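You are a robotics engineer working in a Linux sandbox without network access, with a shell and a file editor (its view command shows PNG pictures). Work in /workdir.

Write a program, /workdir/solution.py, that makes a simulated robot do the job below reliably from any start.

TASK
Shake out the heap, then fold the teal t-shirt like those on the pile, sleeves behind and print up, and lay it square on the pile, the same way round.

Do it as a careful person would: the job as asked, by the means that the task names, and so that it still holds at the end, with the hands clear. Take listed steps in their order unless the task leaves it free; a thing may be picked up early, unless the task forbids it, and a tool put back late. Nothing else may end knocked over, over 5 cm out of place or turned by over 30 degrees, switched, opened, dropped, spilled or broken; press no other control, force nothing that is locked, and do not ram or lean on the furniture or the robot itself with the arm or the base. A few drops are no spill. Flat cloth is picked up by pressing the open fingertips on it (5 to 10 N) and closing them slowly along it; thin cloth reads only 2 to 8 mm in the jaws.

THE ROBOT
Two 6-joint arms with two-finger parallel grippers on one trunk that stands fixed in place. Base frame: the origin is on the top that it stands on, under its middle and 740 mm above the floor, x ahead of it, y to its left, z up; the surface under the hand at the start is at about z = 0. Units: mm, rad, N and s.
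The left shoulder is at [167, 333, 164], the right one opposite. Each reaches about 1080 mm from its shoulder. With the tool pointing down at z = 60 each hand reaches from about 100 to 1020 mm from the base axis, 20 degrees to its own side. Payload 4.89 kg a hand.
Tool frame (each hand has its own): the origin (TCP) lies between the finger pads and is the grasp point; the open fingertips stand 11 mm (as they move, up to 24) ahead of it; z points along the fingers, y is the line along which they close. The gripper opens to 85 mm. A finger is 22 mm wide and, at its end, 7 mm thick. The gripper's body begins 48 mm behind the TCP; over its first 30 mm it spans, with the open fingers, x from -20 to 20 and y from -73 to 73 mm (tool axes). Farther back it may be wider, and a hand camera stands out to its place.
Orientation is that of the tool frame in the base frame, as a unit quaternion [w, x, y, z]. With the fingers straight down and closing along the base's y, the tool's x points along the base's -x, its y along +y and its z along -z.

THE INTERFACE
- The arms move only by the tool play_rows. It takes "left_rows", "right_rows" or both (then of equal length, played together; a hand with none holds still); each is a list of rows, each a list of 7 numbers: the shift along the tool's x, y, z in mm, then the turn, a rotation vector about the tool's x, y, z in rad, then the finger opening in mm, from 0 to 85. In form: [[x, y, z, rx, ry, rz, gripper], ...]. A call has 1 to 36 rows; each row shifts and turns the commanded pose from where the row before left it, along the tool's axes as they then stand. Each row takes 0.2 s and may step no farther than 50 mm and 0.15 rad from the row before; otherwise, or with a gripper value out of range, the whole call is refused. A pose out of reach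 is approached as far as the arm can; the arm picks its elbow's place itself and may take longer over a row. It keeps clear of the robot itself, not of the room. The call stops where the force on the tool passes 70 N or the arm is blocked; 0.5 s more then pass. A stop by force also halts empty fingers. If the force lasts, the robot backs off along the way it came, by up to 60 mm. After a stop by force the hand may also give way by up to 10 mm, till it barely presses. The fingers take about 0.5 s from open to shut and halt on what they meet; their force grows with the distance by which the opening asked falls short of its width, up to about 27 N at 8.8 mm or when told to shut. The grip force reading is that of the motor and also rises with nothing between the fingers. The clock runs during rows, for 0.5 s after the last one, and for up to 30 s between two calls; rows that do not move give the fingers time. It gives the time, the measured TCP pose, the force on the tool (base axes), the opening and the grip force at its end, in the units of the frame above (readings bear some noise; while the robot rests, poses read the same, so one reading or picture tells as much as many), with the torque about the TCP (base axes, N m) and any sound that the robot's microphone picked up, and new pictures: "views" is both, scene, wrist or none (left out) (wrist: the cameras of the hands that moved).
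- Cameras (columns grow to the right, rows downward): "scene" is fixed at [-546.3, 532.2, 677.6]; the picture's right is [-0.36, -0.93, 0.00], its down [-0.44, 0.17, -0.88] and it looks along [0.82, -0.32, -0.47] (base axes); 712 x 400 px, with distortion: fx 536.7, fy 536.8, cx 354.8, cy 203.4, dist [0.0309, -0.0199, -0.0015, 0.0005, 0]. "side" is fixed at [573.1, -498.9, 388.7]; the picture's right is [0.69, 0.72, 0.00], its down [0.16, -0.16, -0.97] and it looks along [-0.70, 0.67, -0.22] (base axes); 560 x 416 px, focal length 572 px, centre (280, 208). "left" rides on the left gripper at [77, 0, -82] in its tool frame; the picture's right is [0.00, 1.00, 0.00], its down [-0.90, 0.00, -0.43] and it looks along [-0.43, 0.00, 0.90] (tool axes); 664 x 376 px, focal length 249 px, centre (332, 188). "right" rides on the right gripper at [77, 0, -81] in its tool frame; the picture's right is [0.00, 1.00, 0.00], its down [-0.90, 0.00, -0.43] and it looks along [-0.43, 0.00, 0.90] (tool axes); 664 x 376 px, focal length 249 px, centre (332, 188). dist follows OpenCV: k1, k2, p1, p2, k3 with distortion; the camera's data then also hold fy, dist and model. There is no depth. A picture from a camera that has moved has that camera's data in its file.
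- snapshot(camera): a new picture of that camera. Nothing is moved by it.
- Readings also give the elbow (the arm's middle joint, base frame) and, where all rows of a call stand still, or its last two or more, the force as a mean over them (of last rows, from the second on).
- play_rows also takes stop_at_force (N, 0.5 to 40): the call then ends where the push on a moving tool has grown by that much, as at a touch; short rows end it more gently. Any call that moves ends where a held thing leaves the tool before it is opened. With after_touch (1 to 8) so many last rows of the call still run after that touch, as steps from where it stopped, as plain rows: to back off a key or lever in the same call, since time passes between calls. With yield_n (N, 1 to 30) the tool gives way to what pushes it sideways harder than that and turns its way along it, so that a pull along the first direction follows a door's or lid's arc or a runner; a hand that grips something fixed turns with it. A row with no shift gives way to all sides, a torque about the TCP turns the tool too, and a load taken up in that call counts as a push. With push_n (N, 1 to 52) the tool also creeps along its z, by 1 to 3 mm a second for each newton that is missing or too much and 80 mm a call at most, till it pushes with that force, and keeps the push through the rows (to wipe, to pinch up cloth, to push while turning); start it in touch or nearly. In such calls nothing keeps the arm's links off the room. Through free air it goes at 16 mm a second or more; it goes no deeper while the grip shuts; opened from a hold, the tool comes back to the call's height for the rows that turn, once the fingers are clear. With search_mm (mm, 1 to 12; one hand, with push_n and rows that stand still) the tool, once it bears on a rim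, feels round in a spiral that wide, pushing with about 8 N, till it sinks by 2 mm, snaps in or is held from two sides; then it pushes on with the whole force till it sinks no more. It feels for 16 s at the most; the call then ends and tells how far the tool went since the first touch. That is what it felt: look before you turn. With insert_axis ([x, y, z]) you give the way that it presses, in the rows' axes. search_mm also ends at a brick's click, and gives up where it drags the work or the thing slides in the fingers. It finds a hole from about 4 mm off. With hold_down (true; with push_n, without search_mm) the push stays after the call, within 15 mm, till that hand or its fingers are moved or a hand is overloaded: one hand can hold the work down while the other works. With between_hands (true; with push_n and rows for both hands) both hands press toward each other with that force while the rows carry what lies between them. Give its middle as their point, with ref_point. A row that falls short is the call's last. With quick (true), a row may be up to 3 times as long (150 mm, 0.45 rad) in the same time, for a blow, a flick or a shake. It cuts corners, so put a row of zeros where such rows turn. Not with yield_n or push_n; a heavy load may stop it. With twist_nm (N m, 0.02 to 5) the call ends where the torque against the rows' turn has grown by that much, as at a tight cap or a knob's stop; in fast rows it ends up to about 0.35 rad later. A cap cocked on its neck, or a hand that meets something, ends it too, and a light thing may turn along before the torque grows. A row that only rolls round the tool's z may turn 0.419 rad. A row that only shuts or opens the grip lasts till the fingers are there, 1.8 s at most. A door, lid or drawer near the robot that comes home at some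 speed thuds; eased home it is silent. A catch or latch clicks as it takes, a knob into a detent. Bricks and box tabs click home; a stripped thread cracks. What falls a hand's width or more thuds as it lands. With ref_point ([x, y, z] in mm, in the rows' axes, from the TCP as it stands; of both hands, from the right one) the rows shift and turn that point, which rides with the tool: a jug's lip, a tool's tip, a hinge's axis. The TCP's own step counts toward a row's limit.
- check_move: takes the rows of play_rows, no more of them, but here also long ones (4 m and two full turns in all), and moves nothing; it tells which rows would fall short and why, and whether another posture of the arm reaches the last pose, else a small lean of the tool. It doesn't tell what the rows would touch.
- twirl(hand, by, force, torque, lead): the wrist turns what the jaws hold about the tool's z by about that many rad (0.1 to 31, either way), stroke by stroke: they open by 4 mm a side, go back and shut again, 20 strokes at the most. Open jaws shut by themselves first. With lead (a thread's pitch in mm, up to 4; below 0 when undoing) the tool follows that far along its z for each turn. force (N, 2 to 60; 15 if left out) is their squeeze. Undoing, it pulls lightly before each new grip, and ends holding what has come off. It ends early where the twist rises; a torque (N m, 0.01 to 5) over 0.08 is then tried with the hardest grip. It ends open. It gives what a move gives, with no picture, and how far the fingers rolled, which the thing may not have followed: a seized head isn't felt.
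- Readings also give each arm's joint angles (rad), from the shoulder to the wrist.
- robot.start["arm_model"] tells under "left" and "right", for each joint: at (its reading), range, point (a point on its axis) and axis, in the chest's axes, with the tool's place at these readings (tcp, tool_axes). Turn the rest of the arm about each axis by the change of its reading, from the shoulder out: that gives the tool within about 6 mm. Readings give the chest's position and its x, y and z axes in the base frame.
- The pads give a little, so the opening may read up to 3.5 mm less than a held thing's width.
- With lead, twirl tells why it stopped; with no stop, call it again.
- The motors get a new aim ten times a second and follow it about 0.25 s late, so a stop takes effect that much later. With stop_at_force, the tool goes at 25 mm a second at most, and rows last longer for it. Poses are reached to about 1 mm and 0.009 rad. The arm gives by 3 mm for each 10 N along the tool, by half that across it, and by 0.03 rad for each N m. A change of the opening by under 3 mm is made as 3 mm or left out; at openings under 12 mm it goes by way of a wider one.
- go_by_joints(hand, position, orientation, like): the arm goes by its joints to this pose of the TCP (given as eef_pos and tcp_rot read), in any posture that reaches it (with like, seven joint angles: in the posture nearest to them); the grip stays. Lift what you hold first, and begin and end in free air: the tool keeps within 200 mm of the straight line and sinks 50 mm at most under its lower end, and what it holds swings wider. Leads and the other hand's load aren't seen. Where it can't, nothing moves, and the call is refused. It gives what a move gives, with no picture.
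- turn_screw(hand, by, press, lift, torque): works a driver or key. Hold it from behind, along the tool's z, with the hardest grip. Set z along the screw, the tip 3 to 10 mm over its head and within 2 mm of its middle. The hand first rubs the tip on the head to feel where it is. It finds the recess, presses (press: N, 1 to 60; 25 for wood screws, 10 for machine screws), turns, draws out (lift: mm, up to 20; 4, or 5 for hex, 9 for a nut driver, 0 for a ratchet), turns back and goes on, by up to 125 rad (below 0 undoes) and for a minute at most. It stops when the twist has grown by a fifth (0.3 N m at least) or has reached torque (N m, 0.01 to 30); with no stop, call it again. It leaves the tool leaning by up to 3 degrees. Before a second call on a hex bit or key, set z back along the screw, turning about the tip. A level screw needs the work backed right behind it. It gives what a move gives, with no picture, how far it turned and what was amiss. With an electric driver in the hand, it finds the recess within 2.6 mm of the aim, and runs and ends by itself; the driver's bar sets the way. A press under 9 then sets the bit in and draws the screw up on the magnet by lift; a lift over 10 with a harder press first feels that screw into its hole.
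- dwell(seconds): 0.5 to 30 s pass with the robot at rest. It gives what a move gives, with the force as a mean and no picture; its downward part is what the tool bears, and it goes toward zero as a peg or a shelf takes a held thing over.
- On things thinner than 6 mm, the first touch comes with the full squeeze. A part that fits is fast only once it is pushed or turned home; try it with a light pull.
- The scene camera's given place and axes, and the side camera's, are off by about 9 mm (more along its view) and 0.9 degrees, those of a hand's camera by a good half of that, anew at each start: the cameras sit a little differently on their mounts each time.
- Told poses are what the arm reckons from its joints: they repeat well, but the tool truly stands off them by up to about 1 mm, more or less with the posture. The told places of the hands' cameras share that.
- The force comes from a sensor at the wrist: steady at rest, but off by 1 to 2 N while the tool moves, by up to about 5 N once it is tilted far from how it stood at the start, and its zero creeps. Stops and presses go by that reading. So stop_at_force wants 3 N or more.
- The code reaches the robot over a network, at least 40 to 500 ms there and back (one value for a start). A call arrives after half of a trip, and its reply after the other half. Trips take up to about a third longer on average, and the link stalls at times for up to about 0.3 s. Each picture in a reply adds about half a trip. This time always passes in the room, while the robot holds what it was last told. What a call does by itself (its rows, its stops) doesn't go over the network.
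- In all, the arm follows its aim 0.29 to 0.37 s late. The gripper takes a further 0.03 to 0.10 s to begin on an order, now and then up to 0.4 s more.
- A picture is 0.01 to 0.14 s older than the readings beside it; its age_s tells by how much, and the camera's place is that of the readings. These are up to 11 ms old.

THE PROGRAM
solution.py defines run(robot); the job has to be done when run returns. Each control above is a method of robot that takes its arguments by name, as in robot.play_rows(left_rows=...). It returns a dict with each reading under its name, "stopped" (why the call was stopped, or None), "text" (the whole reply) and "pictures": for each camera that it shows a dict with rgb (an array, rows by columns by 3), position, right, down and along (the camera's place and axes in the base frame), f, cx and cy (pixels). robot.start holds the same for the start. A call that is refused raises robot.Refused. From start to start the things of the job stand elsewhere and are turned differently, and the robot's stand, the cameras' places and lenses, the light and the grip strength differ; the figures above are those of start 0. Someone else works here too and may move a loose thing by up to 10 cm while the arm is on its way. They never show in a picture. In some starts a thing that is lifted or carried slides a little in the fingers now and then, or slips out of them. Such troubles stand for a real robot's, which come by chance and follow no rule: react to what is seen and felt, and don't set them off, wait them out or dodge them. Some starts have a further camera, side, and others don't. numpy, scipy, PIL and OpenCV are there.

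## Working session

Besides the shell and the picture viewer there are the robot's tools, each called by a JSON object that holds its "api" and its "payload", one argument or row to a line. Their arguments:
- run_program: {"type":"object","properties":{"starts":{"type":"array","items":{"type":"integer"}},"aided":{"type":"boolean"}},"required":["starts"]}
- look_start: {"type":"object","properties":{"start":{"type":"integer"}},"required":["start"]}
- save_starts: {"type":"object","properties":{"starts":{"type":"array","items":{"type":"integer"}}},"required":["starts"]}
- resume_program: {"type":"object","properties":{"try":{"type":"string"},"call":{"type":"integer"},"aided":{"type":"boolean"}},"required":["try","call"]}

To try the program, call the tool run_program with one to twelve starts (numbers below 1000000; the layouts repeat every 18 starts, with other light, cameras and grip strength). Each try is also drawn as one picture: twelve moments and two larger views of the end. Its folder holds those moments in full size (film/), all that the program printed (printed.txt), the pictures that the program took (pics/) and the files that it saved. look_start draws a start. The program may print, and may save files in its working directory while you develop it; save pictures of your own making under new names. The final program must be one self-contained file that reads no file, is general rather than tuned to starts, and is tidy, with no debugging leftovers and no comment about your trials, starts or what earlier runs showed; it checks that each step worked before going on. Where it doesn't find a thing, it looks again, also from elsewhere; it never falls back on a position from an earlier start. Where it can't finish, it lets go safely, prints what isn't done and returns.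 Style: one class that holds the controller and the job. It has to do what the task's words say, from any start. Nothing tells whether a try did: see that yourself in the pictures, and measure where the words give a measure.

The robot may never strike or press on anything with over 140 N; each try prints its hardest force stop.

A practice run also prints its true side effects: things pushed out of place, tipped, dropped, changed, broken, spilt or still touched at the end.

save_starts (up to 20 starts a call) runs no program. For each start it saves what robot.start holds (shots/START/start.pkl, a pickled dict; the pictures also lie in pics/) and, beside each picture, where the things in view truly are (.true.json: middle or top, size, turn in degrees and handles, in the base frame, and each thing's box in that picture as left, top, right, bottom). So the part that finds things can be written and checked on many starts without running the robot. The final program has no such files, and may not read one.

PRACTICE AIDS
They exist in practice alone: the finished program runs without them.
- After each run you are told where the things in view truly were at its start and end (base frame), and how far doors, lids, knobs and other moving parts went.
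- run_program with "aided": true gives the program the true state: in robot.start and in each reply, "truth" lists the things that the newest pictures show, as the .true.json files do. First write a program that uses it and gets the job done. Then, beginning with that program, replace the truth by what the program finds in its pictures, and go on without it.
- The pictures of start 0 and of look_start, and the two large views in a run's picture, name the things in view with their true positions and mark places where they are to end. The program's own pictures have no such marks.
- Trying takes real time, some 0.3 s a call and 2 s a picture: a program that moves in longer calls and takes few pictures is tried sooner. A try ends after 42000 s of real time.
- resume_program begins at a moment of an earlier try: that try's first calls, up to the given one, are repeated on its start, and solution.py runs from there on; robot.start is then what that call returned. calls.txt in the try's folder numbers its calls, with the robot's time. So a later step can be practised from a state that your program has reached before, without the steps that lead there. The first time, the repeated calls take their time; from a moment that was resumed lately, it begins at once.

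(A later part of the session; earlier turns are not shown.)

```bash
cd /workdir && for d in runs/024_start*; do echo == $d; cat $d/printed.txt | tail -3; grep -E '^(LEAN|placing|END|block|pile|TROUBLE)' $d/log.txt | cut -c1-230; done
```

```text
== runs/024_start100
T: a fold has come out aske|T: the fingers hold no clot|T: a fold has come out aske|T: the fingers hold no clot|T: the shirt could not be s|pile (the shirt could not be spread out) shake open cuffs open cuffs unfold cuffs unfold fold fold ! open cuffs diag cuffs unfold cuffs ! fold fold ! ! shake open cuffs !
pile [297.9, -345.8] -23.4 229.4 201.9 58.3 wall 780.0 site [170.0, 120.0] -30.0 middle 48.2
pile [297.9, -345.8] -23.4 229.4 201.9 58.3 wall 780.0 site [170.0, 120.0] -30.0 middle 48.2
pile [297.9, -345.8] -23.4 229.4 201.9 58.3 wall 780.0 site [170.0, 120.0] -30.0 middle 48.2
TROUBLE a fold has come out askew
placing rise -1.5 printed 1.00 fill 0.99 ext [-116.0, 116.0, -102.0, 102.0] mark [-74.0, 7.2] turn -0.4
pile [297.9, -345.8] -23.4 229.4 201.9 58.3 wall 780.0 site [170.0, 120.0] -30.0 middle 48.2
TROUBLE the fingers hold no cloth
TROUBLE a fold has come out askew
placing rise -0.5 printed 0.99 fill 0.99 ext [-116.0, 116.0, -102.0, 102.0] mark [-74.2, 7.4] turn 0.0
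TROUBLE the fingers hold no cloth
pile [297.9, -345.8] -23.4 229.4 201.9 58.3 wall 780.0 site [186.0, 8.0] 14.0 middle 48.2
TROUBLE the shirt could not be spread out
== runs/024_start101
None shake open diag cuffs unfold cuffs unfold cuffs unfold cuffs unfold fold fold half pile shake
pile [292.0, -275.0] -0.0 226.8 200.0 62.8 wall 782.0 site [186.0, 184.0] -14.0 middle 163.0
pile [292.0, -275.0] -0.0 226.8 200.0 62.8 wall 782.0 site [186.0, 184.0] -14.0 middle 163.0
pile [292.0, -275.0] -0.0 226.8 200.0 62.8 wall 782.0 site [186.0, 184.0] -14.0 middle 163.0
block 233.5 201.8 1.0 [[-16.5, 29.0], [-6.7, -37.4], [89.6, 54.0], [101.3, -25.4]] [8.1, 1.8] 38.0
placing rise -0.9 printed 0.99 fill 0.98 ext [-116.0, 114.0, -101.0, 103.0] mark [-72.4, 6.2] turn 1.0
LEAN 30
placing rise 22.4 printed 1.08 fill 0.96 ext [-121.0, 116.0, -108.0, 104.0] mark [-59.3, -2.3] turn 1.2
END a top 100.0 corners [[-118.7, -99.7], [104.4, -100.8], [104.7, 84.3], [-114.1, 96.3]] [77.0, 76.0, 80.0, 84.0] hem [[90.1, 51.5], [91.8, -75.5]] neck [110.2, 1.2] 64.0
END b top 96.0 corners [[-118.7, -99.7], [107.4, -100.8], [105.8, 86.3], [-114.1, 96.3]] [77.0, 71.0, 76.0, 84.0] hem [[98.2, 54.4], [96.8, -76.6]] neck [112.2, 2.1] 64.0
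placing rise 23.3 printed 1.09 fill 0.95 ext [-120.0, 118.0, -107.0, 104.0] mark [-58.2, -2.1] turn 2.1
placing rise 0.2 printed 1.00 fill 0.98 ext [-116.0, 115.0, -101.0, 102.0] mark [-72.2, 8.2] turn -0.0
== runs/024_start103
None shake open diag cuffs diag cuffs unfold cuffs unfold cuffs unfold cuffs unfold fold fold half pile shake
pile [313.7, -374.9] 2.5 230.1 202.6 59.7 wall 782.0 site [218.0, 56.0] 0.0 middle 65.1
pile [313.7, -374.9] 2.5 230.1 202.6 59.7 wall 782.0 site [218.0, 56.0] 0.0 middle 65.1
pile [313.7, -374.9] 2.5 230.1 202.6 59.7 wall 782.0 site [218.0, 56.0] 0.0 middle 65.1
block 235.9 202.9 1.0 [[-9.1, 33.5], [1.5, -24.7], [99.3, 49.9], [115.3, -31.5]] [17.4, 11.9] 34.0
placing rise 0.3 printed 0.99 fill 0.99 ext [-117.0, 116.0, -103.0, 102.0] mark [-73.9, 7.2] turn -1.2
LEAN 30
placing rise 24.9 printed 1.01 fill 0.97 ext [-126.0, 113.0, -107.0, 114.0] mark [-71.6, 4.1] turn 0.0
END a top 96.0 corners [[-125.0, -98.6], [89.0, -103.6], [81.0, 113.7], [-120.5, 91.4]] [85.0, 75.0, 70.0, 83.0] hem [[100.9, 64.2], [94.2, -49.7]] neck [98.8, 17.3] 68.0
END b top 95.0 corners [[-125.0, -98.6], [90.0, -104.6], [80.0, 114.7], [-121.5, 91.4]] [85.0, 72.0, 64.0, 82.0] hem [[101.8, 61.2], [95.3, -48.7]] neck [100.8, 16.2] 67.0
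placing rise 24.5 printed 1.02 fill 0.97 ext [-126.0, 113.0, -107.0, 114.0] mark [-71.6, 4.3] turn 0.0
placing rise -1.0 printed 1.00 fill 0.99 ext [-116.0, 115.0, -103.0, 103.0] mark [-74.3, 5.3] turn -0.0
== runs/024_start104
T: a fold has come out aske|T: the shirt could not be s|pile (the shirt could not be spread out) shake open open cuffs open cuffs unfold cuffs unfold cuffs unfold cuffs unfold diag cuffs cuffs cuffs unfold fold fold half ! shake open open cuffs !
pile [244.6, -204.9] -28.1 228.6 202.7 59.7 wall 778.0 site [178.0, 296.0] -32.0 middle 195.1
pile [244.6, -204.9] -28.1 228.6 202.7 59.7 wall 778.0 site [178.0, 296.0] -32.0 middle 195.1
pile [244.6, -204.9] -28.1 228.6 202.7 59.7 wall 778.0 site [178.0, 296.0] -32.0 middle 195.1
pile [244.6, -204.9] -28.1 228.6 202.7 59.7 wall 778.0 site [178.0, 296.0] -32.0 middle 195.1
pile [244.6, -204.9] -28.1 228.6 202.7 59.7 wall 778.0 site [146.0, 272.0] -32.0 middle 195.1
block 231.9 201.0 1.0 [[-21.0, 32.1], [-18.4, -36.4], [92.2, 57.7], [102.0, 25.9]] [9.9, 0.9] 39.0
TROUBLE a fold has come out askew
placing rise 0.1 printed 1.00 fill 0.98 ext [-116.0, 116.0, -102.0, 102.0] mark [-82.3, 5.5] turn 0.6
TROUBLE the shirt could not be spread out
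== runs/024_start107
None shake open open open cuffs diag cuffs unfold cuffs unfold fold fold half pile shake
pile [266.4, -258.6] 9.2 227.7 198.7 62.4 wall 778.0 site [170.0, 236.0] -28.0 middle 149.4
pile [266.4, -258.6] 9.2 227.7 198.7 62.4 wall 778.0 site [170.0, 236.0] -28.0 middle 149.4
block 236.5 199.3 1.0 [[-17.3, 36.5], [-3.4, -60.8], [115.2, 27.9], [118.4, -35.6]] [20.1, 2.9] 46.0
placing rise -0.0 printed 1.01 fill 0.99 ext [-115.0, 115.0, -100.0, 101.0] mark [-74.2, 5.3] turn 0.0
LEAN 30
placing rise 25.7 printed 0.99 fill 0.94 ext [-127.0, 111.0, -100.0, 110.0] mark [-69.6, 6.2] turn -0.5
END a top 96.0 corners [[-123.3, -95.1], [87.0, -97.8], [97.5, 98.0], [-116.9, 94.3]] [84.0, 79.0, 73.0, 81.0] hem [[109.5, 59.6], [91.1, -60.0]] neck [95.1, 14.4] 69.0
END b top 96.0 corners [[-123.3, -95.1], [88.1, -97.0], [97.5, 98.0], [-116.9, 94.3]] [84.0, 78.0, 74.0, 81.0] hem [[109.5, 59.6], [92.1, -60.1]] neck [96.0, 14.2] 67.0
placing rise 25.3 printed 0.99 fill 0.94 ext [-128.0, 111.0, -99.0, 109.0] mark [-69.2, 6.3] turn -1.5
placing rise -0.3 printed 1.00 fill 0.98 ext [-115.0, 114.0, -101.0, 101.0] mark [-74.4, 4.7] turn 0.3
== runs/024_start90
None shake open diag cuffs unfold cuffs unfold fold fold half pile shake
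pile [382.4, -219.6] 19.7 228.0 200.3 60.7 wall 730.0 site [162.0, 136.0] -6.0 middle 164.4
pile [382.4, -219.6] 19.7 228.0 200.3 60.7 wall 730.0 site [162.0, 136.0] -6.0 middle 164.4
block 236.6 201.8 1.0 [[-15.3, 29.1], [-11.9, -35.0], [94.7, 35.7], [138.5, 4.5]] [10.5, 5.9] 40.0
placing rise -0.9 printed 0.99 fill 0.99 ext [-115.0, 115.0, -102.0, 101.0] mark [-71.4, 5.8] turn 0.1
LEAN -5
placing rise 24.7 printed 1.08 fill 0.97 ext [-113.0, 119.0, -108.0, 109.0] mark [-62.0, 8.3] turn 3.5
END a top 98.0 corners [[-106.6, -96.5], [105.7, -106.2], [103.1, 107.4], [-114.0, 92.2]] [86.0, 80.0, 76.0, 84.0] hem [[114.7, 51.1], [117.2, -77.4]] neck [113.7, 13.2] 65.0
END b top 95.0 corners [[-105.3, -95.9], [105.7, -106.2], [104.4, 108.0], [-113.6, 93.1]] [86.0, 81.0, 76.0, 85.0] hem [[115.6, 50.8], [117.8, -78.7]] neck [115.0, 13.8] 65.0
placing rise 25.2 printed 1.08 fill 0.96 ext [-112.0, 121.0, -107.0, 109.0] mark [-60.5, 8.5] turn 4.4
placing rise 0.6 printed 1.01 fill 0.99 ext [-115.0, 115.0, -101.0, 102.0] mark [-72.3, 7.1] turn -0.4
== runs/024_start91
None shake open cuffs diag cuffs unfold cuffs unfold fold fold half pile shake
pile [271.0, -273.0] 0.0 228.9 200.0 62.5 wall 780.0 site [178.0, 188.0] -14.0 middle 151.0
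pile [271.0, -273.0] 0.0 228.9 200.0 62.5 wall 780.0 site [178.0, 188.0] -14.0 middle 151.0
block 235.0 200.0 1.0 [[-20.7, 22.5], [-12.4, -34.4], [92.4, 41.1], [103.1, -24.4]] [12.0, 1.4] 37.0
placing rise -1.0 printed 1.02 fill 0.99 ext [-117.0, 117.0, -101.0, 101.0] mark [-73.4, 9.0] turn -2.1
LEAN 30
placing rise 21.7 printed 1.10 fill 0.97 ext [-122.0, 115.0, -105.0, 104.0] mark [-63.7, -1.7] turn 0.1
END a top 94.0 corners [[-114.0, -96.9], [100.3, -102.0], [102.0, 96.2], [-114.1, 95.2]] [76.0, 77.0, 71.0, 86.0] hem [[94.6, 51.9], [86.0, -66.5]] neck [109.5, 2.4] 64.0
END b top 93.0 corners [[-114.0, -96.9], [102.4, -102.9], [96.7, 104.0], [-114.1, 95.2]] [77.0, 77.0, 66.0, 87.0] hem [[98.6, 54.0], [87.1, -69.5]] neck [111.4, 3.5] 64.0
placing rise 23.1 printed 1.10 fill 0.97 ext [-121.0, 116.0, -105.0, 104.0] mark [-62.8, -1.4] turn -0.6
placing rise 1.4 printed 1.01 fill 0.99 ext [-116.0, 114.0, -100.0, 102.0] mark [-75.2, 6.4] turn 2.1
== runs/024_start93
None shake open open diag cuffs cuffs cuffs cuffs cuffs open cuffs unfold cuffs unfold fold fold half pile
pile [323.2, -234.6] -26.6 229.6 202.9 57.5 wall 730.0 site [130.0, 256.0] -30.0 middle 185.4
pile [323.2, -234.6] -26.6 229.6 202.9 57.5 wall 730.0 site [130.0, 256.0] -30.0 middle 185.4
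pile [323.2, -234.6] -26.6 229.6 202.9 57.5 wall 730.0 site [130.0, 256.0] -30.0 middle 185.4
pile [323.2, -234.6] -26.6 229.6 202.9 57.5 wall 730.0 site [130.0, 256.0] -30.0 middle 185.4
pile [323.2, -234.6] -26.6 229.6 202.9 57.5 wall 730.0 site [130.0, 208.0] -20.0 middle 185.4
block 235.3 202.7 1.0 [[-14.9, 39.5], [-20.4, -33.3], [111.0, 60.9], [98.0, -14.5]] [16.2, 1.6] 35.0
placing rise -0.5 printed 1.00 fill 0.99 ext [-116.0, 115.0, -103.0, 103.0] mark [-78.1, 5.1] turn -0.0
LEAN -20
placing rise 26.6 printed 1.09 fill 1.00 ext [-114.0, 119.0, -105.0, 110.0] mark [-68.7, 4.1] turn 0.5
END a top 93.0 corners [[110.7, -109.1], [112.5, 106.4], [-111.1, 102.0], [-115.2, -95.7]] [65.0, 63.0, 77.0, 76.0] hem [[121.0, 60.4], [121.0, -62.6]] neck [108.0, 1.3] 72.0
END b top 93.0 corners [[115.2, -104.6], [113.4, 106.9], [-111.1, 102.0], [-114.3, -95.3]] [74.0, 62.0, 77.0, 77.0] hem [[121.4, 59.5], [121.9, -62.2]] neck [108.9, 1.8] 75.0
== runs/024_start96
T: the shirt lies out of re|T: the shirt lies out of re|T: the shirt lies out of re|T: the shirt lies out of re|T: the shirt could not be s|pile (the shirt could not be spread out) shake open diag cuffs unfold cuffs unfold cuffs unfold cuffs unfold cuffs unfold cuffs unfold diag cuffs unfold cuffs unfold fold fold ! ! ! ! open cuffs diag !
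pile [316.7, -324.3] -3.2 228.7 199.9 60.6 wall 780.0 site [178.0, 168.0] -30.0 middle 67.7
pile [316.7, -324.3] -3.2 228.7 199.9 60.6 wall 780.0 site [178.0, 168.0] -30.0 middle 67.7
pile [316.7, -324.3] -3.2 228.7 199.9 60.6 wall 780.0 site [178.0, 168.0] -30.0 middle 67.7
pile [316.7, -324.3] -3.2 228.7 199.9 60.6 wall 780.0 site [178.0, 168.0] -30.0 middle 67.7
pile [316.7, -324.3] -3.2 228.7 199.9 60.6 wall 780.0 site [226.0, 76.0] -2.0 middle 67.7
TROUBLE the shirt lies out of reach
TROUBLE the shirt lies out of reach
TROUBLE the shirt lies out of reach
TROUBLE the shirt lies out of reach
placing rise 0.0 printed 1.00 fill 0.98 ext [-116.0, 116.0, -101.0, 101.0] mark [-72.9, 8.5] turn 0.8
TROUBLE the shirt could not be spread out
== runs/024_start97
None shake open diag cuffs unfold cuffs unfold fold fold half pile shake
pile [261.7, -249.3] 17.0 228.2 200.6 58.4 wall 782.0 site [170.0, 256.0] -28.0 middle 180.7
pile [261.7, -249.3] 17.0 228.2 200.6 58.4 wall 782.0 site [170.0, 256.0] -28.0 middle 180.7
block 233.4 202.8 1.0 [[-19.9, 37.1], [4.0, -39.5], [105.7, -0.3], [108.5, -40.1]] [17.3, 0.2] 38.0
placing rise 0.3 printed 1.01 fill 0.99 ext [-115.0, 115.0, -101.0, 102.0] mark [-72.6, 6.9] turn -0.1
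LEAN 30
placing rise 22.8 printed 1.06 fill 0.95 ext [-119.0, 120.0, -106.0, 115.0] mark [-57.0, 5.8] turn 1.6
END a top 99.0 corners [[-115.9, -94.3], [104.9, -103.7], [90.7, 114.8], [-117.5, 90.1]] [80.0, 63.0, 76.0, 80.0] hem [[109.7, 88.2], [81.7, -66.4]] neck [110.5, 14.8] 64.0
END b top 95.0 corners [[-115.2, -95.5], [107.5, -105.5], [93.9, 111.8], [-116.5, 89.8]] [81.0, 64.0, 61.0, 80.0] hem [[109.4, 87.2], [84.3, -68.2]] neck [110.5, 14.8] 64.0
placing rise 23.6 printed 1.06 fill 0.96 ext [-118.0, 121.0, -107.0, 113.0] mark [-56.2, 6.1] turn 0.5
placing rise 0.1 printed 0.99 fill 0.98 ext [-115.0, 115.0, -102.0, 101.0] mark [-72.6, 6.9] turn 1.6
== runs/024_start98
None shake open cuffs cuffs unfold fold fold half pile shake
pile [332.2, -372.7] 7.7 228.7 201.8 59.7 wall 778.0 site [218.0, 52.0] 0.0 middle 57.3
pile [332.2, -372.7] 7.7 228.7 201.8 59.7 wall 778.0 site [218.0, 52.0] 0.0 middle 57.3
pile [332.2, -372.7] 7.7 228.7 201.8 59.7 wall 778.0 site [218.0, 52.0] 0.0 middle 57.3
block 235.1 204.1 1.0 [[-11.3, 32.1], [0.2, -31.5], [111.6, 36.9], [121.3, -29.7]] [16.2, -4.9] 35.0
placing rise -0.0 printed 1.00 fill 0.98 ext [-116.0, 115.0, -102.0, 102.0] mark [-74.9, 6.4] turn 1.8
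LEAN 30
placing rise 22.4 printed 1.06 fill 0.98 ext [-123.0, 114.0, -111.0, 106.0] mark [-72.2, 2.5] turn -0.1
END a top 100.0 corners [[-118.9, -100.5], [93.5, -109.5], [108.7, 84.7], [-115.9, 99.8]] [73.0, 76.0, 83.0, 76.0] hem [[114.3, 57.4], [91.7, -59.5]] neck [102.6, -0.5] 67.0
END b top 98.0 corners [[-121.7, -99.0], [91.4, -110.2], [108.3, 82.7], [-116.4, 102.9]] [74.0, 68.0, 80.0, 79.0] hem [[112.6, 53.6], [92.7, -59.7]] neck [103.6, -0.7] 68.0
placing rise 25.1 printed 1.07 fill 0.98 ext [-124.0, 113.0, -109.0, 105.0] mark [-72.8, 4.2] turn -0.7
placing rise 1.1 printed 0.99 fill 0.99 ext [-119.0, 114.0, -102.0, 102.0] mark [-76.4, 10.4] turn -1.6
== runs/024_start99
None shake open diag cuffs unfold cuffs unfold fold fold half pile shake
pile [308.8, -355.0] 13.4 229.5 200.7 60.6 wall 782.0 site [170.0, 136.0] -26.0 middle 69.0
pile [308.8, -355.0] 13.4 229.5 200.7 60.6 wall 782.0 site [170.0, 136.0] -26.0 middle 69.0
block 233.6 202.2 1.0 [[-5.8, 34.8], [-6.3, -40.3], [97.9, 41.9], [108.2, -45.8]] [7.6, -1.0] 36.0
placing rise -0.3 printed 1.01 fill 0.98 ext [-117.0, 116.0, -102.0, 101.0] mark [-74.4, 9.1] turn 0.0
LEAN 30
placing rise 23.7 printed 1.06 fill 0.99 ext [-122.0, 118.0, -103.0, 118.0] mark [-53.4, 1.6] turn 2.9
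END a top 98.0 corners [[-107.1, -101.1], [110.7, -93.3], [94.5, 110.9], [-121.1, 94.5]] [81.0, 64.0, 75.0, 80.0] hem [[94.3, 92.5], [87.2, -75.4]] neck [113.4, 8.8] 64.0
END b top 95.0 corners [[-107.1, -101.1], [111.6, -93.6], [95.3, 109.7], [-119.9, 95.2]] [81.0, 63.0, 73.0, 81.0] hem [[94.3, 92.5], [89.9, -77.1]] neck [113.4, 8.8] 64.0
placing rise 23.2 printed 1.06 fill 0.99 ext [-122.0, 119.0, -103.0, 118.0] mark [-54.8, 1.5] turn 2.6
placing rise -0.1 printed 1.00 fill 0.99 ext [-117.0, 116.0, -102.0, 101.0] mark [-74.2, 8.9] turn -1.8
```

```bash
cd /workdir && cat dev/ends.py dev/sh.py && python3 dev/ends.py 024
```

```text
"""usage: ends.py 021:12,13 ... ; plan views (z=78) of the last 'end' dump in the pile's frame + left camera's oblique view"""
import sys,glob,pickle,numpy as np,cv2
sys.path.insert(0,'/workdir/dev'); import looks
ims=[]
for a in sys.argv[1:]:
    r,_,ss=a.partition(':')
    for dd in ([f'/workdir/runs/{r}_start{s}' for s in ss.split(',')] if ss else sorted(glob.glob(f'/workdir/runs/{r}_start*'),key=lambda d:int(d.split('start')[1]))):
        for f in sorted(glob.glob(dd+'/look*.pkl'))[::-1]:
            d=pickle.load(open(f,'rb'))
            if d['label']!='end': continue
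            p=d['self']['pile']; c=d['pics'][-1]; res=0.8; g=np.arange(150,-150,-res); U,V=np.meshgrid(g,g,indexing='ij'); ac=np.array([-p.axis[1],p.axis[0]])
            P=np.dstack([p.centre+U[...,None]*p.axis+V[...,None]*ac,74+0*U]); D=P-c['position']; dep=D@c['along']
            im=cv2.remap(c['rgb'],(c['cx']+c['f']*(D@c['right'])/dep-.5).astype('f4'),(c['cy']+c['f']*(D@c['down'])/dep-.5).astype('f4'),cv2.INTER_CUBIC)
            im=(255*(im/np.percentile(im,97)*0.85).clip(0,1)**0.7).astype(np.uint8); px=lambda u,v:(int((150-v)/res),int((150-u)/res))
            cv2.rectangle(im,px(122,107.5),px(-122,-107.5),(255,255,0),1)
            for t in d.get('truth') or []:
                if t['name']=='teal t-shirt':
                    for i,q in enumerate(t['own_corners']+[t['neck']]): q=np.array(q[:2])-p.centre; cv2.circle(im,px(q@p.axis,q@ac),3,(255,0,0) if i<2 else (0,0,255),1)
            cv2.putText(im,dd.split('/')[-1],(2,12),0,0.45,(0,0,0),1); ims.append(im); break
looks.montage(ims,4 if len(ims)>6 else 3,'/workdir/tmp/m.png')
"""usage: sh.py 023:74:8,9 ... ; shoulder region in the site's frame"""
import sys,glob,pickle,numpy as np,cv2,os
sys.path.insert(0,'/workdir/dev'); import looks
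ims=[]; res=float(os.environ.get('RES',1.5)); U1=int(os.environ.get('U1',290))
for a in sys.argv[1:]:
    r,s,ks=a.split(':')
    for k in ks.split(','):
        d=pickle.load(open(f'/workdir/runs/{r}_start{s}/look{int(k):02d}.pkl','rb')); S=d['self']['site']; ac=np.array([-S.down[1],S.down[0]])
        U,V=np.meshgrid(np.arange(-50,U1,res),np.arange(-300,300,res),indexing='ij'); P=np.dstack([S.top+U[...,None]*S.down+V[...,None]*ac,3+0*U])
        best=np.full(U.shape,1e9); out=np.zeros(U.shape+(3,),'f4')
        for c in d['pics']:
            D=P-c['position']; dep=np.maximum(D@c['along'],1); u=D@c['right']/dep; v=D@c['down']/dep; col=c['cx']+c['f']*u-.5; row=c['cy']+c['f']*v-.5; H,W=c['rgb'].shape[:2]
            ok=(col>0)&(col<W-1)&(row>0)&(row<H-1)&((v<0.13)|((np.abs(u)<0.27)&(v<0.62))|(v<0.13+0.62*(np.abs(u)-0.62)))
            im=cv2.remap(c['rgb'].astype('f4'),col.astype('f4'),row.astype('f4'),cv2.INTER_CUBIC); t=ok&(im[...,1]>1.5*im[...,0])
            if t.sum()<50: continue
            im=im/np.median(im[t][:,1])*150; cost=np.where(ok,np.linalg.norm(D,axis=-1),1e8); m=cost<best; out[m]=im[m]; best=np.minimum(best,cost)
        im=((out-60)*1.5).clip(0,255).astype(np.uint8); px=lambda p:(int(((np.array(p[:2])-S.top)@ac+300)/res),int(((np.array(p[:2])-S.top)@S.down+50)/res))
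        for t in d.get('truth') or []:
            if t['name']=='teal t-shirt': cv2.circle(im,px(t['neck']),3,(255,0,255),1)
        for p in d.get('marks',[]): cv2.drawMarker(im,px(p),(255,255,0),cv2.MARKER_CROSS,7)
        for l in d.get('lines',[]): cv2.polylines(im,[np.array([px(p) for p in l])],True,(255,0,0),1)
        cv2.putText(im,f"{s}:{k} {d['label']}",(2,12),0,.45,(0,0,0),1); ims.append(im)
looks.montage(ims,int(os.environ.get('COLS',4)),'/workdir/tmp/m.png')
```

View /workdir/tmp/m.png

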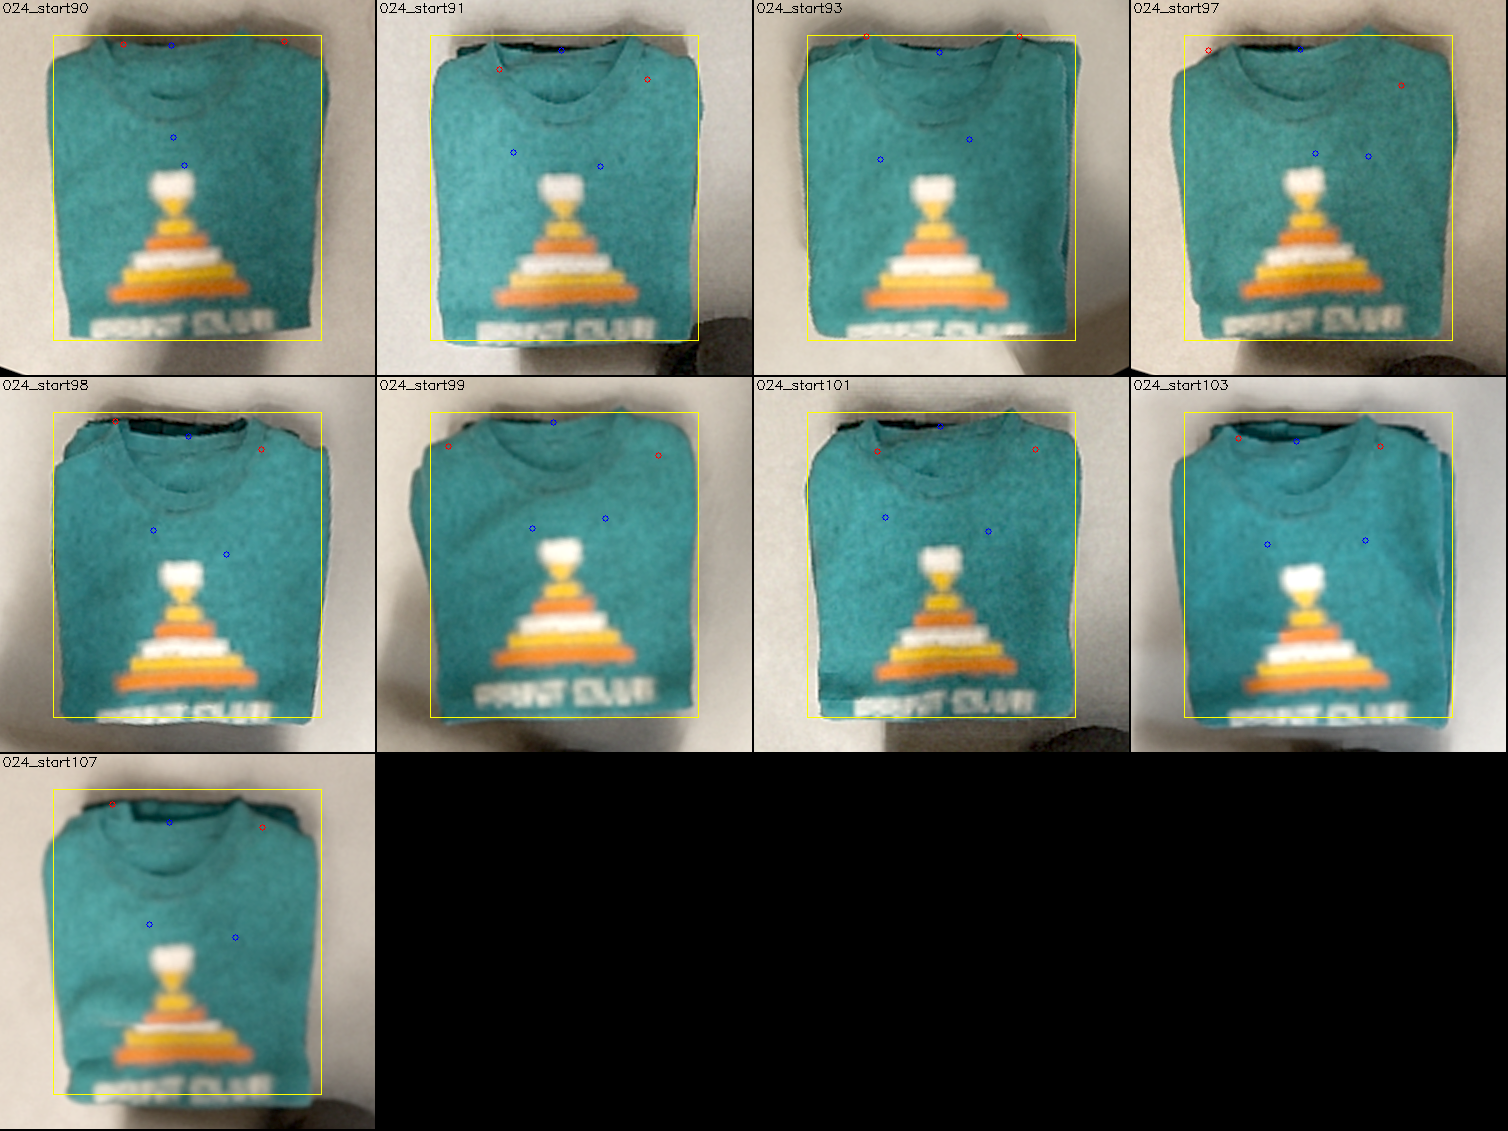

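```bash
cd /workdir && ls runs/024_start98 runs/024_start98/film | head -60; grep -h '^pile' runs/*_start{8,26,44,62,80}/log.txt 2>/dev/null | sort | uniq; cat shots/8/pics/*scene.true.json 2>/dev/null | head -50
```

```text
runs/024_start98:
a_left.png
a_right.png
b_left.png
b_right.png
calls.txt
film
film.png
log.txt
look01.pkl
look02.pkl
look03.pkl
look04.pkl
look05.pkl
look06.pkl
look07.pkl
look08.pkl
look09.pkl
look10.pkl
look11.pkl
pics
printed.txt
solution.py

runs/024_start98/film:
00_0s.png
01_32s.png
02_50s.png
03_61s.png
04_80s.png
05_98s.png
06_115s.png
07_137s.png
08_162s.png
09_185s.png
10_218s.png
11_249s.png
pile [333.5, -373.3] 8.1 228.9 201.4 60.7 wall 782.0 site [220.0, 30.0] 0.0 middle 64.7
pile [333.5, -373.4] 8.5 228.1 200.8 61.7 wall 782.0 site [220.0, 60.0] -5.0 middle 64.6
pile [336.0, -371.2] 7.7 229.8 201.5 69.6 wall 788.0 site [218.0, 52.0] 0.0 middle 20.8
pile [336.4, -371.4] 8.3 226.3 198.5 77.0 wall 788.0 site [218.0, 52.0] 0.0 middle 20.6
{"time_s": 0.0, "things": [{"name": "teal t-shirt", "centre": [194.0, 60.0, 35.0], "corners": [[165.0, -40.0, 6.0], [292.0, -6.0, 10.0], [232.0, 145.0, 10.0], [85.0, 128.0, 4.0]], "top_z": 128.0, "own_corners": [[113.0, 65.0, 2.0], [189.0, 83.0, 1.0], [211.0, -38.0, 1.0], [133.0, 133.0, 3.0]], "lies_open": 0.17, "neck": [285.0, 7.0, 2.0], "box": [260, 294, 376, 394]}, {"name": "washing tub", "centre": [391.0, 487.0, 30.0], "size": [288.0, 218.0, 60.0], "yaw": 1.0, "tilt": 0, "foot_top_z": [0.0, 60.0], "box": [284, 115, 417, 214]}, {"name": "boxed spool", "centre": [490.0, 850.0, 315.0], "size": [74.0, 210.0, 210.0], "yaw": 0.0, "tilt": 0, "foot_top_z": [210.0, 420.0], "box": [334, -1, 368, 41]}, {"name": "boxed spool", "centre": [405.0, 857.0, 315.0], "size": [74.0, 210.0, 210.0], "yaw": 0.0, "tilt": 0,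 "foot_top_z": [210.0, 420.0], "box": [300, -1, 337, 45]}, {"name": "boxed spool", "centre": [320.0, 853.0, 315.0], "size": [74.0, 210.0, 210.0], "yaw": 0.0, "tilt": 0, "foot_top_z": [210.0, 420.0], "box": [264, -1, 305, 52]}, {"name": "boxed spool", "centre": [660.0, 852.0, 315.0], "size": [74.0, 210.0, 210.0], "yaw": 0.0, "tilt": 0, "foot_top_z": [210.0, 420.0], "box": [405, -1, 429, 27]}]}
```

```bash
cd /workdir && for s in 96 100 104 93 101 103; do echo == $s; grep -E '^(>>|dump|misfit|flap|TROUBLE|pile|run|NOT|edges)' runs/024_start$s/log.txt | cut -c1-170; done | head -420
```

```text
== 96
pile [316.7, -324.3] -3.2 228.7 199.9 60.6 wall 780.0 site [178.0, 168.0] -30.0 middle 67.7
dump 1 
>> draw_out
dump 2 shake
>> open_further
run 512 of 470  w0 t70 z43,43
dump 3 open
misfit [] 55792.0 34464.0 0.0
flap None up True
>> lay_by_diagonal
run 515 of 470  w0 t70 z43,43
dump 4 diag
misfit [] 61576.0 43460.0 396.0
>> lay_by_cuffs
run 406 of 365  w0 t70 z43,43
dump 5 cuffs
misfit [] 45360.0 27980.0 152.0
flap ([0.1, 0.13], [[143.0, 120.0], [121.0, -80.0], [252.0, 104.0], [200.0, -94.0]]) up True
>> unfold
dump 6 unfold
misfit [] 9844.0 692.0 0.0
flap None up True
>> lay_by_cuffs
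pile [316.7, -324.3] -3.2 228.7 199.9 60.6 wall 780.0 site [178.0, 168.0] -30.0 middle 67.7
run 391 of 365  w0 t70 z43,80
dump 7 cuffs
misfit [] 40076.0 26448.0 0.0
flap ([0.19, 0.1], [[126.0, 93.0], [122.0, -107.0], [207.0, 91.0], [221.0, -109.0]]) up False
>> unfold
dump 8 unfold
misfit [] 4276.0 1724.0 0.0
flap None up False
>> lay_by_cuffs
run 407 of 365  w0 t70 z43,43
dump 9 cuffs
misfit [] 42836.0 27248.0 60.0
flap ([0.1, 0.14], [[133.0, 119.0], [124.0, -81.0], [230.0, 114.0], [219.0, -86.0]]) up True
>> unfold
dump 10 unfold
misfit [] 4324.0 1500.0 0.0
flap None up True
>> lay_by_cuffs
pile [316.7, -324.3] -3.2 228.7 199.9 60.6 wall 780.0 site [178.0, 168.0] -30.0 middle 67.7
run 376 of 365  w0 t70 z43,80
dump 11 cuffs
misfit [] 43236.0 28120.0 0.0
flap ([0.21, 0.14], [[137.0, 97.0], [128.0, -103.0], [225.0, 90.0], [216.0, -110.0]]) up False
>> unfold
dump 12 unfold
misfit [] 5020.0 1528.0 0.0
flap None up False
>> lay_by_cuffs
run 407 of 365  w0 t70 z43,43
dump 13 cuffs
misfit [] 41540.0 26736.0 0.0
flap ([0.13, 0.15], [[127.0, 121.0], [121.0, -79.0], [212.0, 120.0], [218.0, -80.0]]) up True
>> unfold
dump 14 unfold
misfit [] 4312.0 1616.0 0.0
flap None up True
>> lay_by_cuffs
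pile [316.7, -324.3] -3.2 228.7 199.9 60.6 wall 780.0 site [178.0, 168.0] -30.0 middle 67.7
run 376 of 365  w0 t70 z43,80
dump 15 cuffs
misfit [] 41928.0 27528.0 0.0
flap ([0.21, 0.11], [[131.0, 95.0], [128.0, -105.0], [224.0, 91.0], [229.0, -108.0]]) up False
>> unfold
dump 16 unfold
misfit [] 3760.0 1820.0 0.0
flap None up False
>> lay_by_diagonal
run 516 of 470  w0 t70 z80,43
dump 17 diag
misfit [] 53016.0 38680.0 0.0
>> lay_by_cuffs
run 406 of 365  w0 t70 z43,43
dump 18 cuffs
misfit [] 44184.0 28604.0 12.0
flap ([0.07, 0.15], [[127.0, 87.0], [129.0, -113.0], [223.0, 85.0], [227.0, -115.0]]) up True
>> unfold
dump 19 unfold
misfit [] 3072.0 720.0 0.0
flap None up True
>> lay_by_cuffs
pile [316.7, -324.3] -3.2 228.7 199.9 60.6 wall 780.0 site [226.0, 76.0] -2.0 middle 67.7
run 391 of 365  w0 t70 z80,80
dump 20 cuffs
misfit [] 41488.0 27420.0 0.0
flap ([0.21, 0.17], [[122.0, 113.0], [123.0, -87.0], [212.0, 117.0], [218.0, -83.0]]) up False
>> unfold
dump 21 unfold
misfit [] 2440.0 120.0 0.0
>> fold_side
dump 22 fold
misfit ['left'] 2672.0 1100.0 0.0
edges [104, 95, 95, 90, 85] [-126, -261, -204, -170, -172]
>> fold_side
dump 23 fold
misfit ['left', 'right'] 816.0 816.0 0.0
edges [104, 95, 95, 90, 85] [-97, -97, -97, -98, -96]
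>> fold_half
TROUBLE the shirt lies out of reach
dump 24 half!
misfit ['left', 'right'] 788.0 788.0 0.0
edges [104, 95, 95, 90, 87] [-96, -97, -97, -98, -96]
>> fold_half
TROUBLE the shirt lies out of reach
dump 25 half!
misfit ['left', 'right'] 788.0 788.0 0.0
edges [104, 95, 95, 90, 87] [-96, -97, -97, -98, -96]
>> fold_half
TROUBLE the shirt lies out of reach
dump 26 half!
misfit ['left', 'right'] 840.0 840.0 0.0
edges [104, 95, 95, 90, 85] [-96, -97, -97, -98, -96]
TROUBLE the shirt lies out of reach
dump 27 half!!
>> open_further
run 511 of 470  w0 t70 z43,43
dump 28 open
misfit [] 42856.0 13136.0 0.0
>> lay_by_cuffs
run 405 of 365  w0 t70 z43,43
dump 29 cuffs
misfit [] 68948.0 41700.0 2900.0
flap None up False
>> lay_by_diagonal
run 513 of 470  w0 t70 z43,43
TROUBLE the shirt could not be spread out
== 100
pile [297.9, -345.8] -23.4 229.4 201.9 58.3 wall 780.0 site [170.0, 120.0] -30.0 middle 48.2
dump 1 
>> draw_out
dump 2 shake
>> open_further
run 511 of 470  w0 t70 z43,43
dump 3 open
misfit [] 35584.0 9812.0 0.0
flap None up True
>> lay_by_cuffs
pile [297.9, -345.8] -23.4 229.4 201.9 58.3 wall 780.0 site [170.0, 120.0] -30.0 middle 48.2
run 405 of 365  w0 t70 z43,43
dump 4 cuffs
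>> open_further
run 510 of 470  w0 t70 z43,43
dump 5 open
misfit [] 45780.0 20884.0 1240.0
>> lay_by_cuffs
run 406 of 365  w0 t70 z80,43
dump 6 cuffs
misfit [] 39604.0 25260.0 0.0
flap ([0.09, 0.15], [[123.0, 122.0], [120.0, -79.0], [207.0, 125.0], [215.0, -76.0]]) up True
>> unfold
dump 7 unfold
misfit [] 4160.0 200.0 0.0
flap None up True
>> lay_by_cuffs
pile [297.9, -345.8] -23.4 229.4 201.9 58.3 wall 780.0 site [170.0, 120.0] -30.0 middle 48.2
run 391 of 365  w0 t62 z40,80
dump 8 cuffs
misfit [] 41272.0 26384.0 0.0
flap ([0.34, 0.18], [[127.0, 91.0], [131.0, -109.0], [222.0, 92.0], [223.0, -108.0]]) up False
>> unfold
dump 9 unfold
misfit [] 1808.0 4.0 0.0
>> fold_side
dump 10 fold
misfit ['left'] 1160.0 16.0 0.0
edges [96, 98, 99, 99, 98] [-147, -267, -175, -176, -175]
>> fold_side
NOT PERMITTED
NOT PERMITTED
NOT PERMITTED
NOT PERMITTED
NOT PERMITTED
NOT PERMITTED
NOT PERMITTED
NOT PERMITTED
dump 11 fold
misfit ['left', 'right'] 3668.0 3668.0 0.0
edges [92, 96, 99, 102, 102] [-92, -93, -91, -84, -69]
TROUBLE a fold has come out askew
dump 12 fold!
>> open_further
run 510 of 470  w0 t70 z43,43
dump 13 open
misfit [] 39000.0 9076.0 0.0
>> lay_by_cuffs
run 405 of 365  w0 t70 z43,43
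dump 14 cuffs
misfit [] 72868.0 44828.0 128.0
flap ([0.03, 0.03], [[189.0, 117.0], [185.0, -84.0], [345.0, 115.0], [358.0, -87.0]]) up False
>> lay_by_diagonal
run 513 of 470  w0 t70 z80,43
dump 15 diag
misfit [] 61732.0 36520.0 48.0
>> lay_by_cuffs
run 406 of 365  w0 t70 z80,43
dump 16 cuffs
misfit [] 44176.0 27536.0 264.0
flap ([0.13, 0.12], [[144.0, 109.0], [127.0, -91.0], [259.0, 96.0], [219.0, -103.0]]) up True
>> unfold
dump 17 unfold
misfit [] 7916.0 368.0 0.0
flap None up True
>> lay_by_cuffs
pile [297.9, -345.8] -23.4 229.4 201.9 58.3 wall 780.0 site [170.0, 120.0] -30.0 middle 48.2
run 391 of 365  w0 t62 z40,80
dump 18 cuffs
misfit [] 42388.0 26708.0 0.0
flap ([0.28, 0.12], [[126.0, 83.0], [133.0, -117.0], [219.0, 86.0], [230.0, -113.0]]) up False
>> unfold
TROUBLE the fingers hold no cloth
dump 19 unfold!
misfit [] 5272.0 1092.0 0.0
>> fold_side
dump 20 fold
misfit ['left'] 2200.0 284.0 0.0
edges [92, 99, 100, 103, 99] [-139, -256, -173, -173, -168]
>> fold_side
NOT PERMITTED
NOT PERMITTED
NOT PERMITTED
dump 21 fold
misfit ['left', 'right'] 5128.0 5128.0 0.0
edges [85, 95, 100, 109, 110] [-99, -97, -96, -84, -51]
TROUBLE a fold has come out askew
dump 22 fold!
>> open_further
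TROUBLE the fingers hold no cloth
dump 23 open!
>> open_further
>> draw_out
dump 24 shake
>> open_further
run 513 of 470  w0 t70 z80,43
dump 25 open
misfit [] 60808.0 41280.0 0.0
>> lay_by_cuffs
pile [297.9, -345.8] -23.4 229.4 201.9 58.3 wall 780.0 site [186.0, 8.0] 14.0 middle 48.2
run 405 of 365  w0 t70 z43,43
TROUBLE the shirt could not be spread out
== 104
pile [244.6, -204.9] -28.1 228.6 202.7 59.7 wall 778.0 site [178.0, 296.0] -32.0 middle 195.1
dump 1 
>> draw_out
dump 2 shake
>> open_further
run 517 of 470  w0 t70 z43,43
dump 3 open
>> open_further
run 517 of 470  w0 t70 z43,43
dump 4 open
misfit [] 54188.0 34432.0 24.0
flap None up False
>> lay_by_cuffs
run 390 of 365  w0 t70 z43,43
dump 5 cuffs
>> open_further
run 517 of 470  w0 t70 z43,43
dump 6 open
misfit [] 21276.0 7212.0 0.0
flap None up False
>> lay_by_cuffs
run 409 of 365  w0 t70 z43,43
dump 7 cuffs
misfit [] 44988.0 29532.0 0.0
flap ([0.18, 0.11], [[140.0, 105.0], [124.0, -95.0], [253.0, 92.0], [207.0, -108.0]]) up True
>> unfold
dump 8 unfold
misfit [] 6456.0 392.0 0.0
flap None up True
>> lay_by_cuffs
pile [244.6, -204.9] -28.1 228.6 202.7 59.7 wall 778.0 site [178.0, 296.0] -32.0 middle 195.1
run 376 of 365  w0 t69 z43,80
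dump 9 cuffs
misfit [] 49632.0 31068.0 992.0
flap ([0.28, 0.11], [[134.0, 65.0], [156.0, -134.0], [220.0, 75.0], [237.0, -124.0]]) up False
>> unfold
dump 10 unfold
misfit [] 9560.0 5356.0 0.0
flap None up False
>> lay_by_cuffs
run 408 of 365  w0 t70 z43,43
dump 11 cuffs
misfit [] 38960.0 25304.0 28.0
flap ([0.11, 0.1], [[123.0, 104.0], [119.0, -96.0], [218.0, 101.0], [223.0, -99.0]]) up True
>> unfold
dump 12 unfold
misfit [] 5796.0 192.0 0.0
flap None up True
>> lay_by_cuffs
pile [244.6, -204.9] -28.1 228.6 202.7 59.7 wall 778.0 site [178.0, 296.0] -32.0 middle 195.1
run 376 of 365  w0 t62 z40,80
dump 13 cuffs
misfit [] 42360.0 27320.0 104.0
flap ([0.27, 0.14], [[136.0, 95.0], [128.0, -105.0], [235.0, 89.0], [231.0, -111.0]]) up False
>> unfold
dump 14 unfold
misfit [] 5912.0 1956.0 0.0
flap None up False
>> lay_by_cuffs
>> lay_by_cuffs
>> lay_by_diagonal
run 515 of 470  w0 t70 z43,43
dump 15 diag
misfit [] 57092.0 40424.0 0.0
>> lay_by_cuffs
run 408 of 365  w0 t70 z80,43
dump 16 cuffs
misfit [] 41972.0 27264.0 108.0
flap ([0.11, 0.11], [[118.0, 82.0], [123.0, -118.0], [188.0, 82.0], [221.0, -117.0]]) up False
>> lay_by_cuffs
pile [244.6, -204.9] -28.1 228.6 202.7 59.7 wall 778.0 site [178.0, 296.0] -32.0 middle 195.1
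run 340 of 365  w0 t70 z43,43
dump 17 cuffs
misfit [] 33280.0 22728.0 0.0
flap ([0.08, 0.08], [[108.0, 114.0], [108.0, -86.0], [194.0, 117.0], [182.0, -83.0]]) up True
>> lay_by_cuffs
pile [244.6, -204.9] -28.1 228.6 202.7 59.7 wall 778.0 site [146.0, 272.0] -32.0 middle 195.1
run 405 of 365  w0 t62 z40,80
dump 18 cuffs
misfit [] 41260.0 26344.0 56.0
flap ([0.32, 0.14], [[125.0, 87.0], [124.0, -113.0], [219.0, 84.0], [217.0, -116.0]]) up False
>> unfold
dump 19 unfold
misfit [] 3504.0 64.0 0.0
>> fold_side
dump 20 fold
misfit ['left'] 1456.0 360.0 0.0
edges [96, 96, 97, 97, 95] [-136, -267, -174, -174, -172]
>> fold_side
dump 21 fold
misfit ['left', 'right'] 416.0 416.0 8.0
edges [109, 103, 101, 98, 96] [-93, -94, -94, -94, -93]
>> fold_half
dump 22 half
misfit ['left', 'right', 'length'] 4196.0 4196.0 144.0
edges [113, 105, 100] [-93, -99, -95]
TROUBLE a fold has come out askew
dump 23 half!
>> draw_out
dump 24 shake
>> open_further
run 516 of 470  w0 t70 z43,43
dump 25 open
>> open_further
run 517 of 470  w0 t70 z43,43
dump 26 open
misfit [] 8072.0 3188.0 0.0
flap None up False
>> lay_by_cuffs
run 408 of 365  w0 t70 z43,43
TROUBLE the shirt could not be spread out
== 93
pile [323.2, -234.6] -26.6 229.6 202.9 57.5 wall 730.0 site [130.0, 256.0] -30.0 middle 185.4
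dump 1 
>> draw_out
dump 2 shake
>> open_further
run 516 of 470  w0 t70 z43,43
dump 3 open
>> open_further
run 520 of 470  w0 t70 z43,43
dump 4 open
misfit [] 68348.0 40964.0 3140.0
flap None up True
>> lay_by_diagonal
run 519 of 470  w0 t70 z43,43
dump 5 diag
misfit [] 67068.0 46228.0 172.0
>> lay_by_cuffs
run 417 of 365  w0 t70 z80,43
dump 6 cuffs
misfit [] 57648.0 35700.0 3084.0
flap ([0.12, 0.08], [[153.0, 46.0], [173.0, -153.0], [288.0, 57.0], [281.0, -148.0]]) up False
>> lay_by_cuffs
pile [323.2, -234.6] -26.6 229.6 202.9 57.5 wall 730.0 site [130.0, 256.0] -30.0 middle 185.4
run 404 of 365  w0 t70 z43,43
dump 7 cuffs
misfit [] 54624.0 32852.0 1608.0
flap ([0.07, 0.1], [[166.0, 116.0], [142.0, -83.0], [283.0, 98.0], [270.0, -102.0]]) up False
>> lay_by_cuffs
pile [323.2, -234.6] -26.6 229.6 202.9 57.5 wall 730.0 site [130.0, 256.0] -30.0 middle 185.4
run 376 of 365  w0 t70 z43,80
dump 8 cuffs
misfit [] 47900.0 29796.0 4.0
flap ([0.05, 0.02], [[150.0, 111.0], [129.0, -88.0], [257.0, 96.0], [247.0, -104.0]]) up False
>> lay_by_cuffs
run 417 of 365  w0 t70 z80,43
dump 9 cuffs
misfit [] 52312.0 32304.0 176.0
flap ([0.1, 0.12], [[141.0, 85.0], [157.0, -114.0], [260.0, 96.0], [262.0, -104.0]]) up False
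>> lay_by_cuffs
pile [323.2, -234.6] -26.6 229.6 202.9 57.5 wall 730.0 site [130.0, 256.0] -30.0 middle 185.4
run 402 of 365  w0 t70 z43,43
dump 10 cuffs
>> open_further
run 518 of 470  w0 t70 z43,43
dump 11 open
misfit [] 14564.0 8320.0 0.0
flap None up False
>> lay_by_cuffs
run 416 of 365  w0 t70 z80,43
dump 12 cuffs
misfit [] 40976.0 26624.0 20.0
flap ([0.1, 0.13], [[126.0, 99.0], [122.0, -101.0], [238.0, 96.0], [222.0, -105.0]]) up True
>> unfold
dump 13 unfold
misfit [] 2644.0 552.0 0.0
flap None up True
>> lay_by_cuffs
pile [323.2, -234.6] -26.6 229.6 202.9 57.5 wall 730.0 site [130.0, 208.0] -20.0 middle 185.4
run 376 of 365  w0 t68 z42,80
dump 14 cuffs
misfit [] 42012.0 27332.0 0.0
flap ([0.33, 0.13], [[123.0, 96.0], [127.0, -104.0], [212.0, 99.0], [223.0, -101.0]]) up False
>> unfold
dump 15 unfold
```

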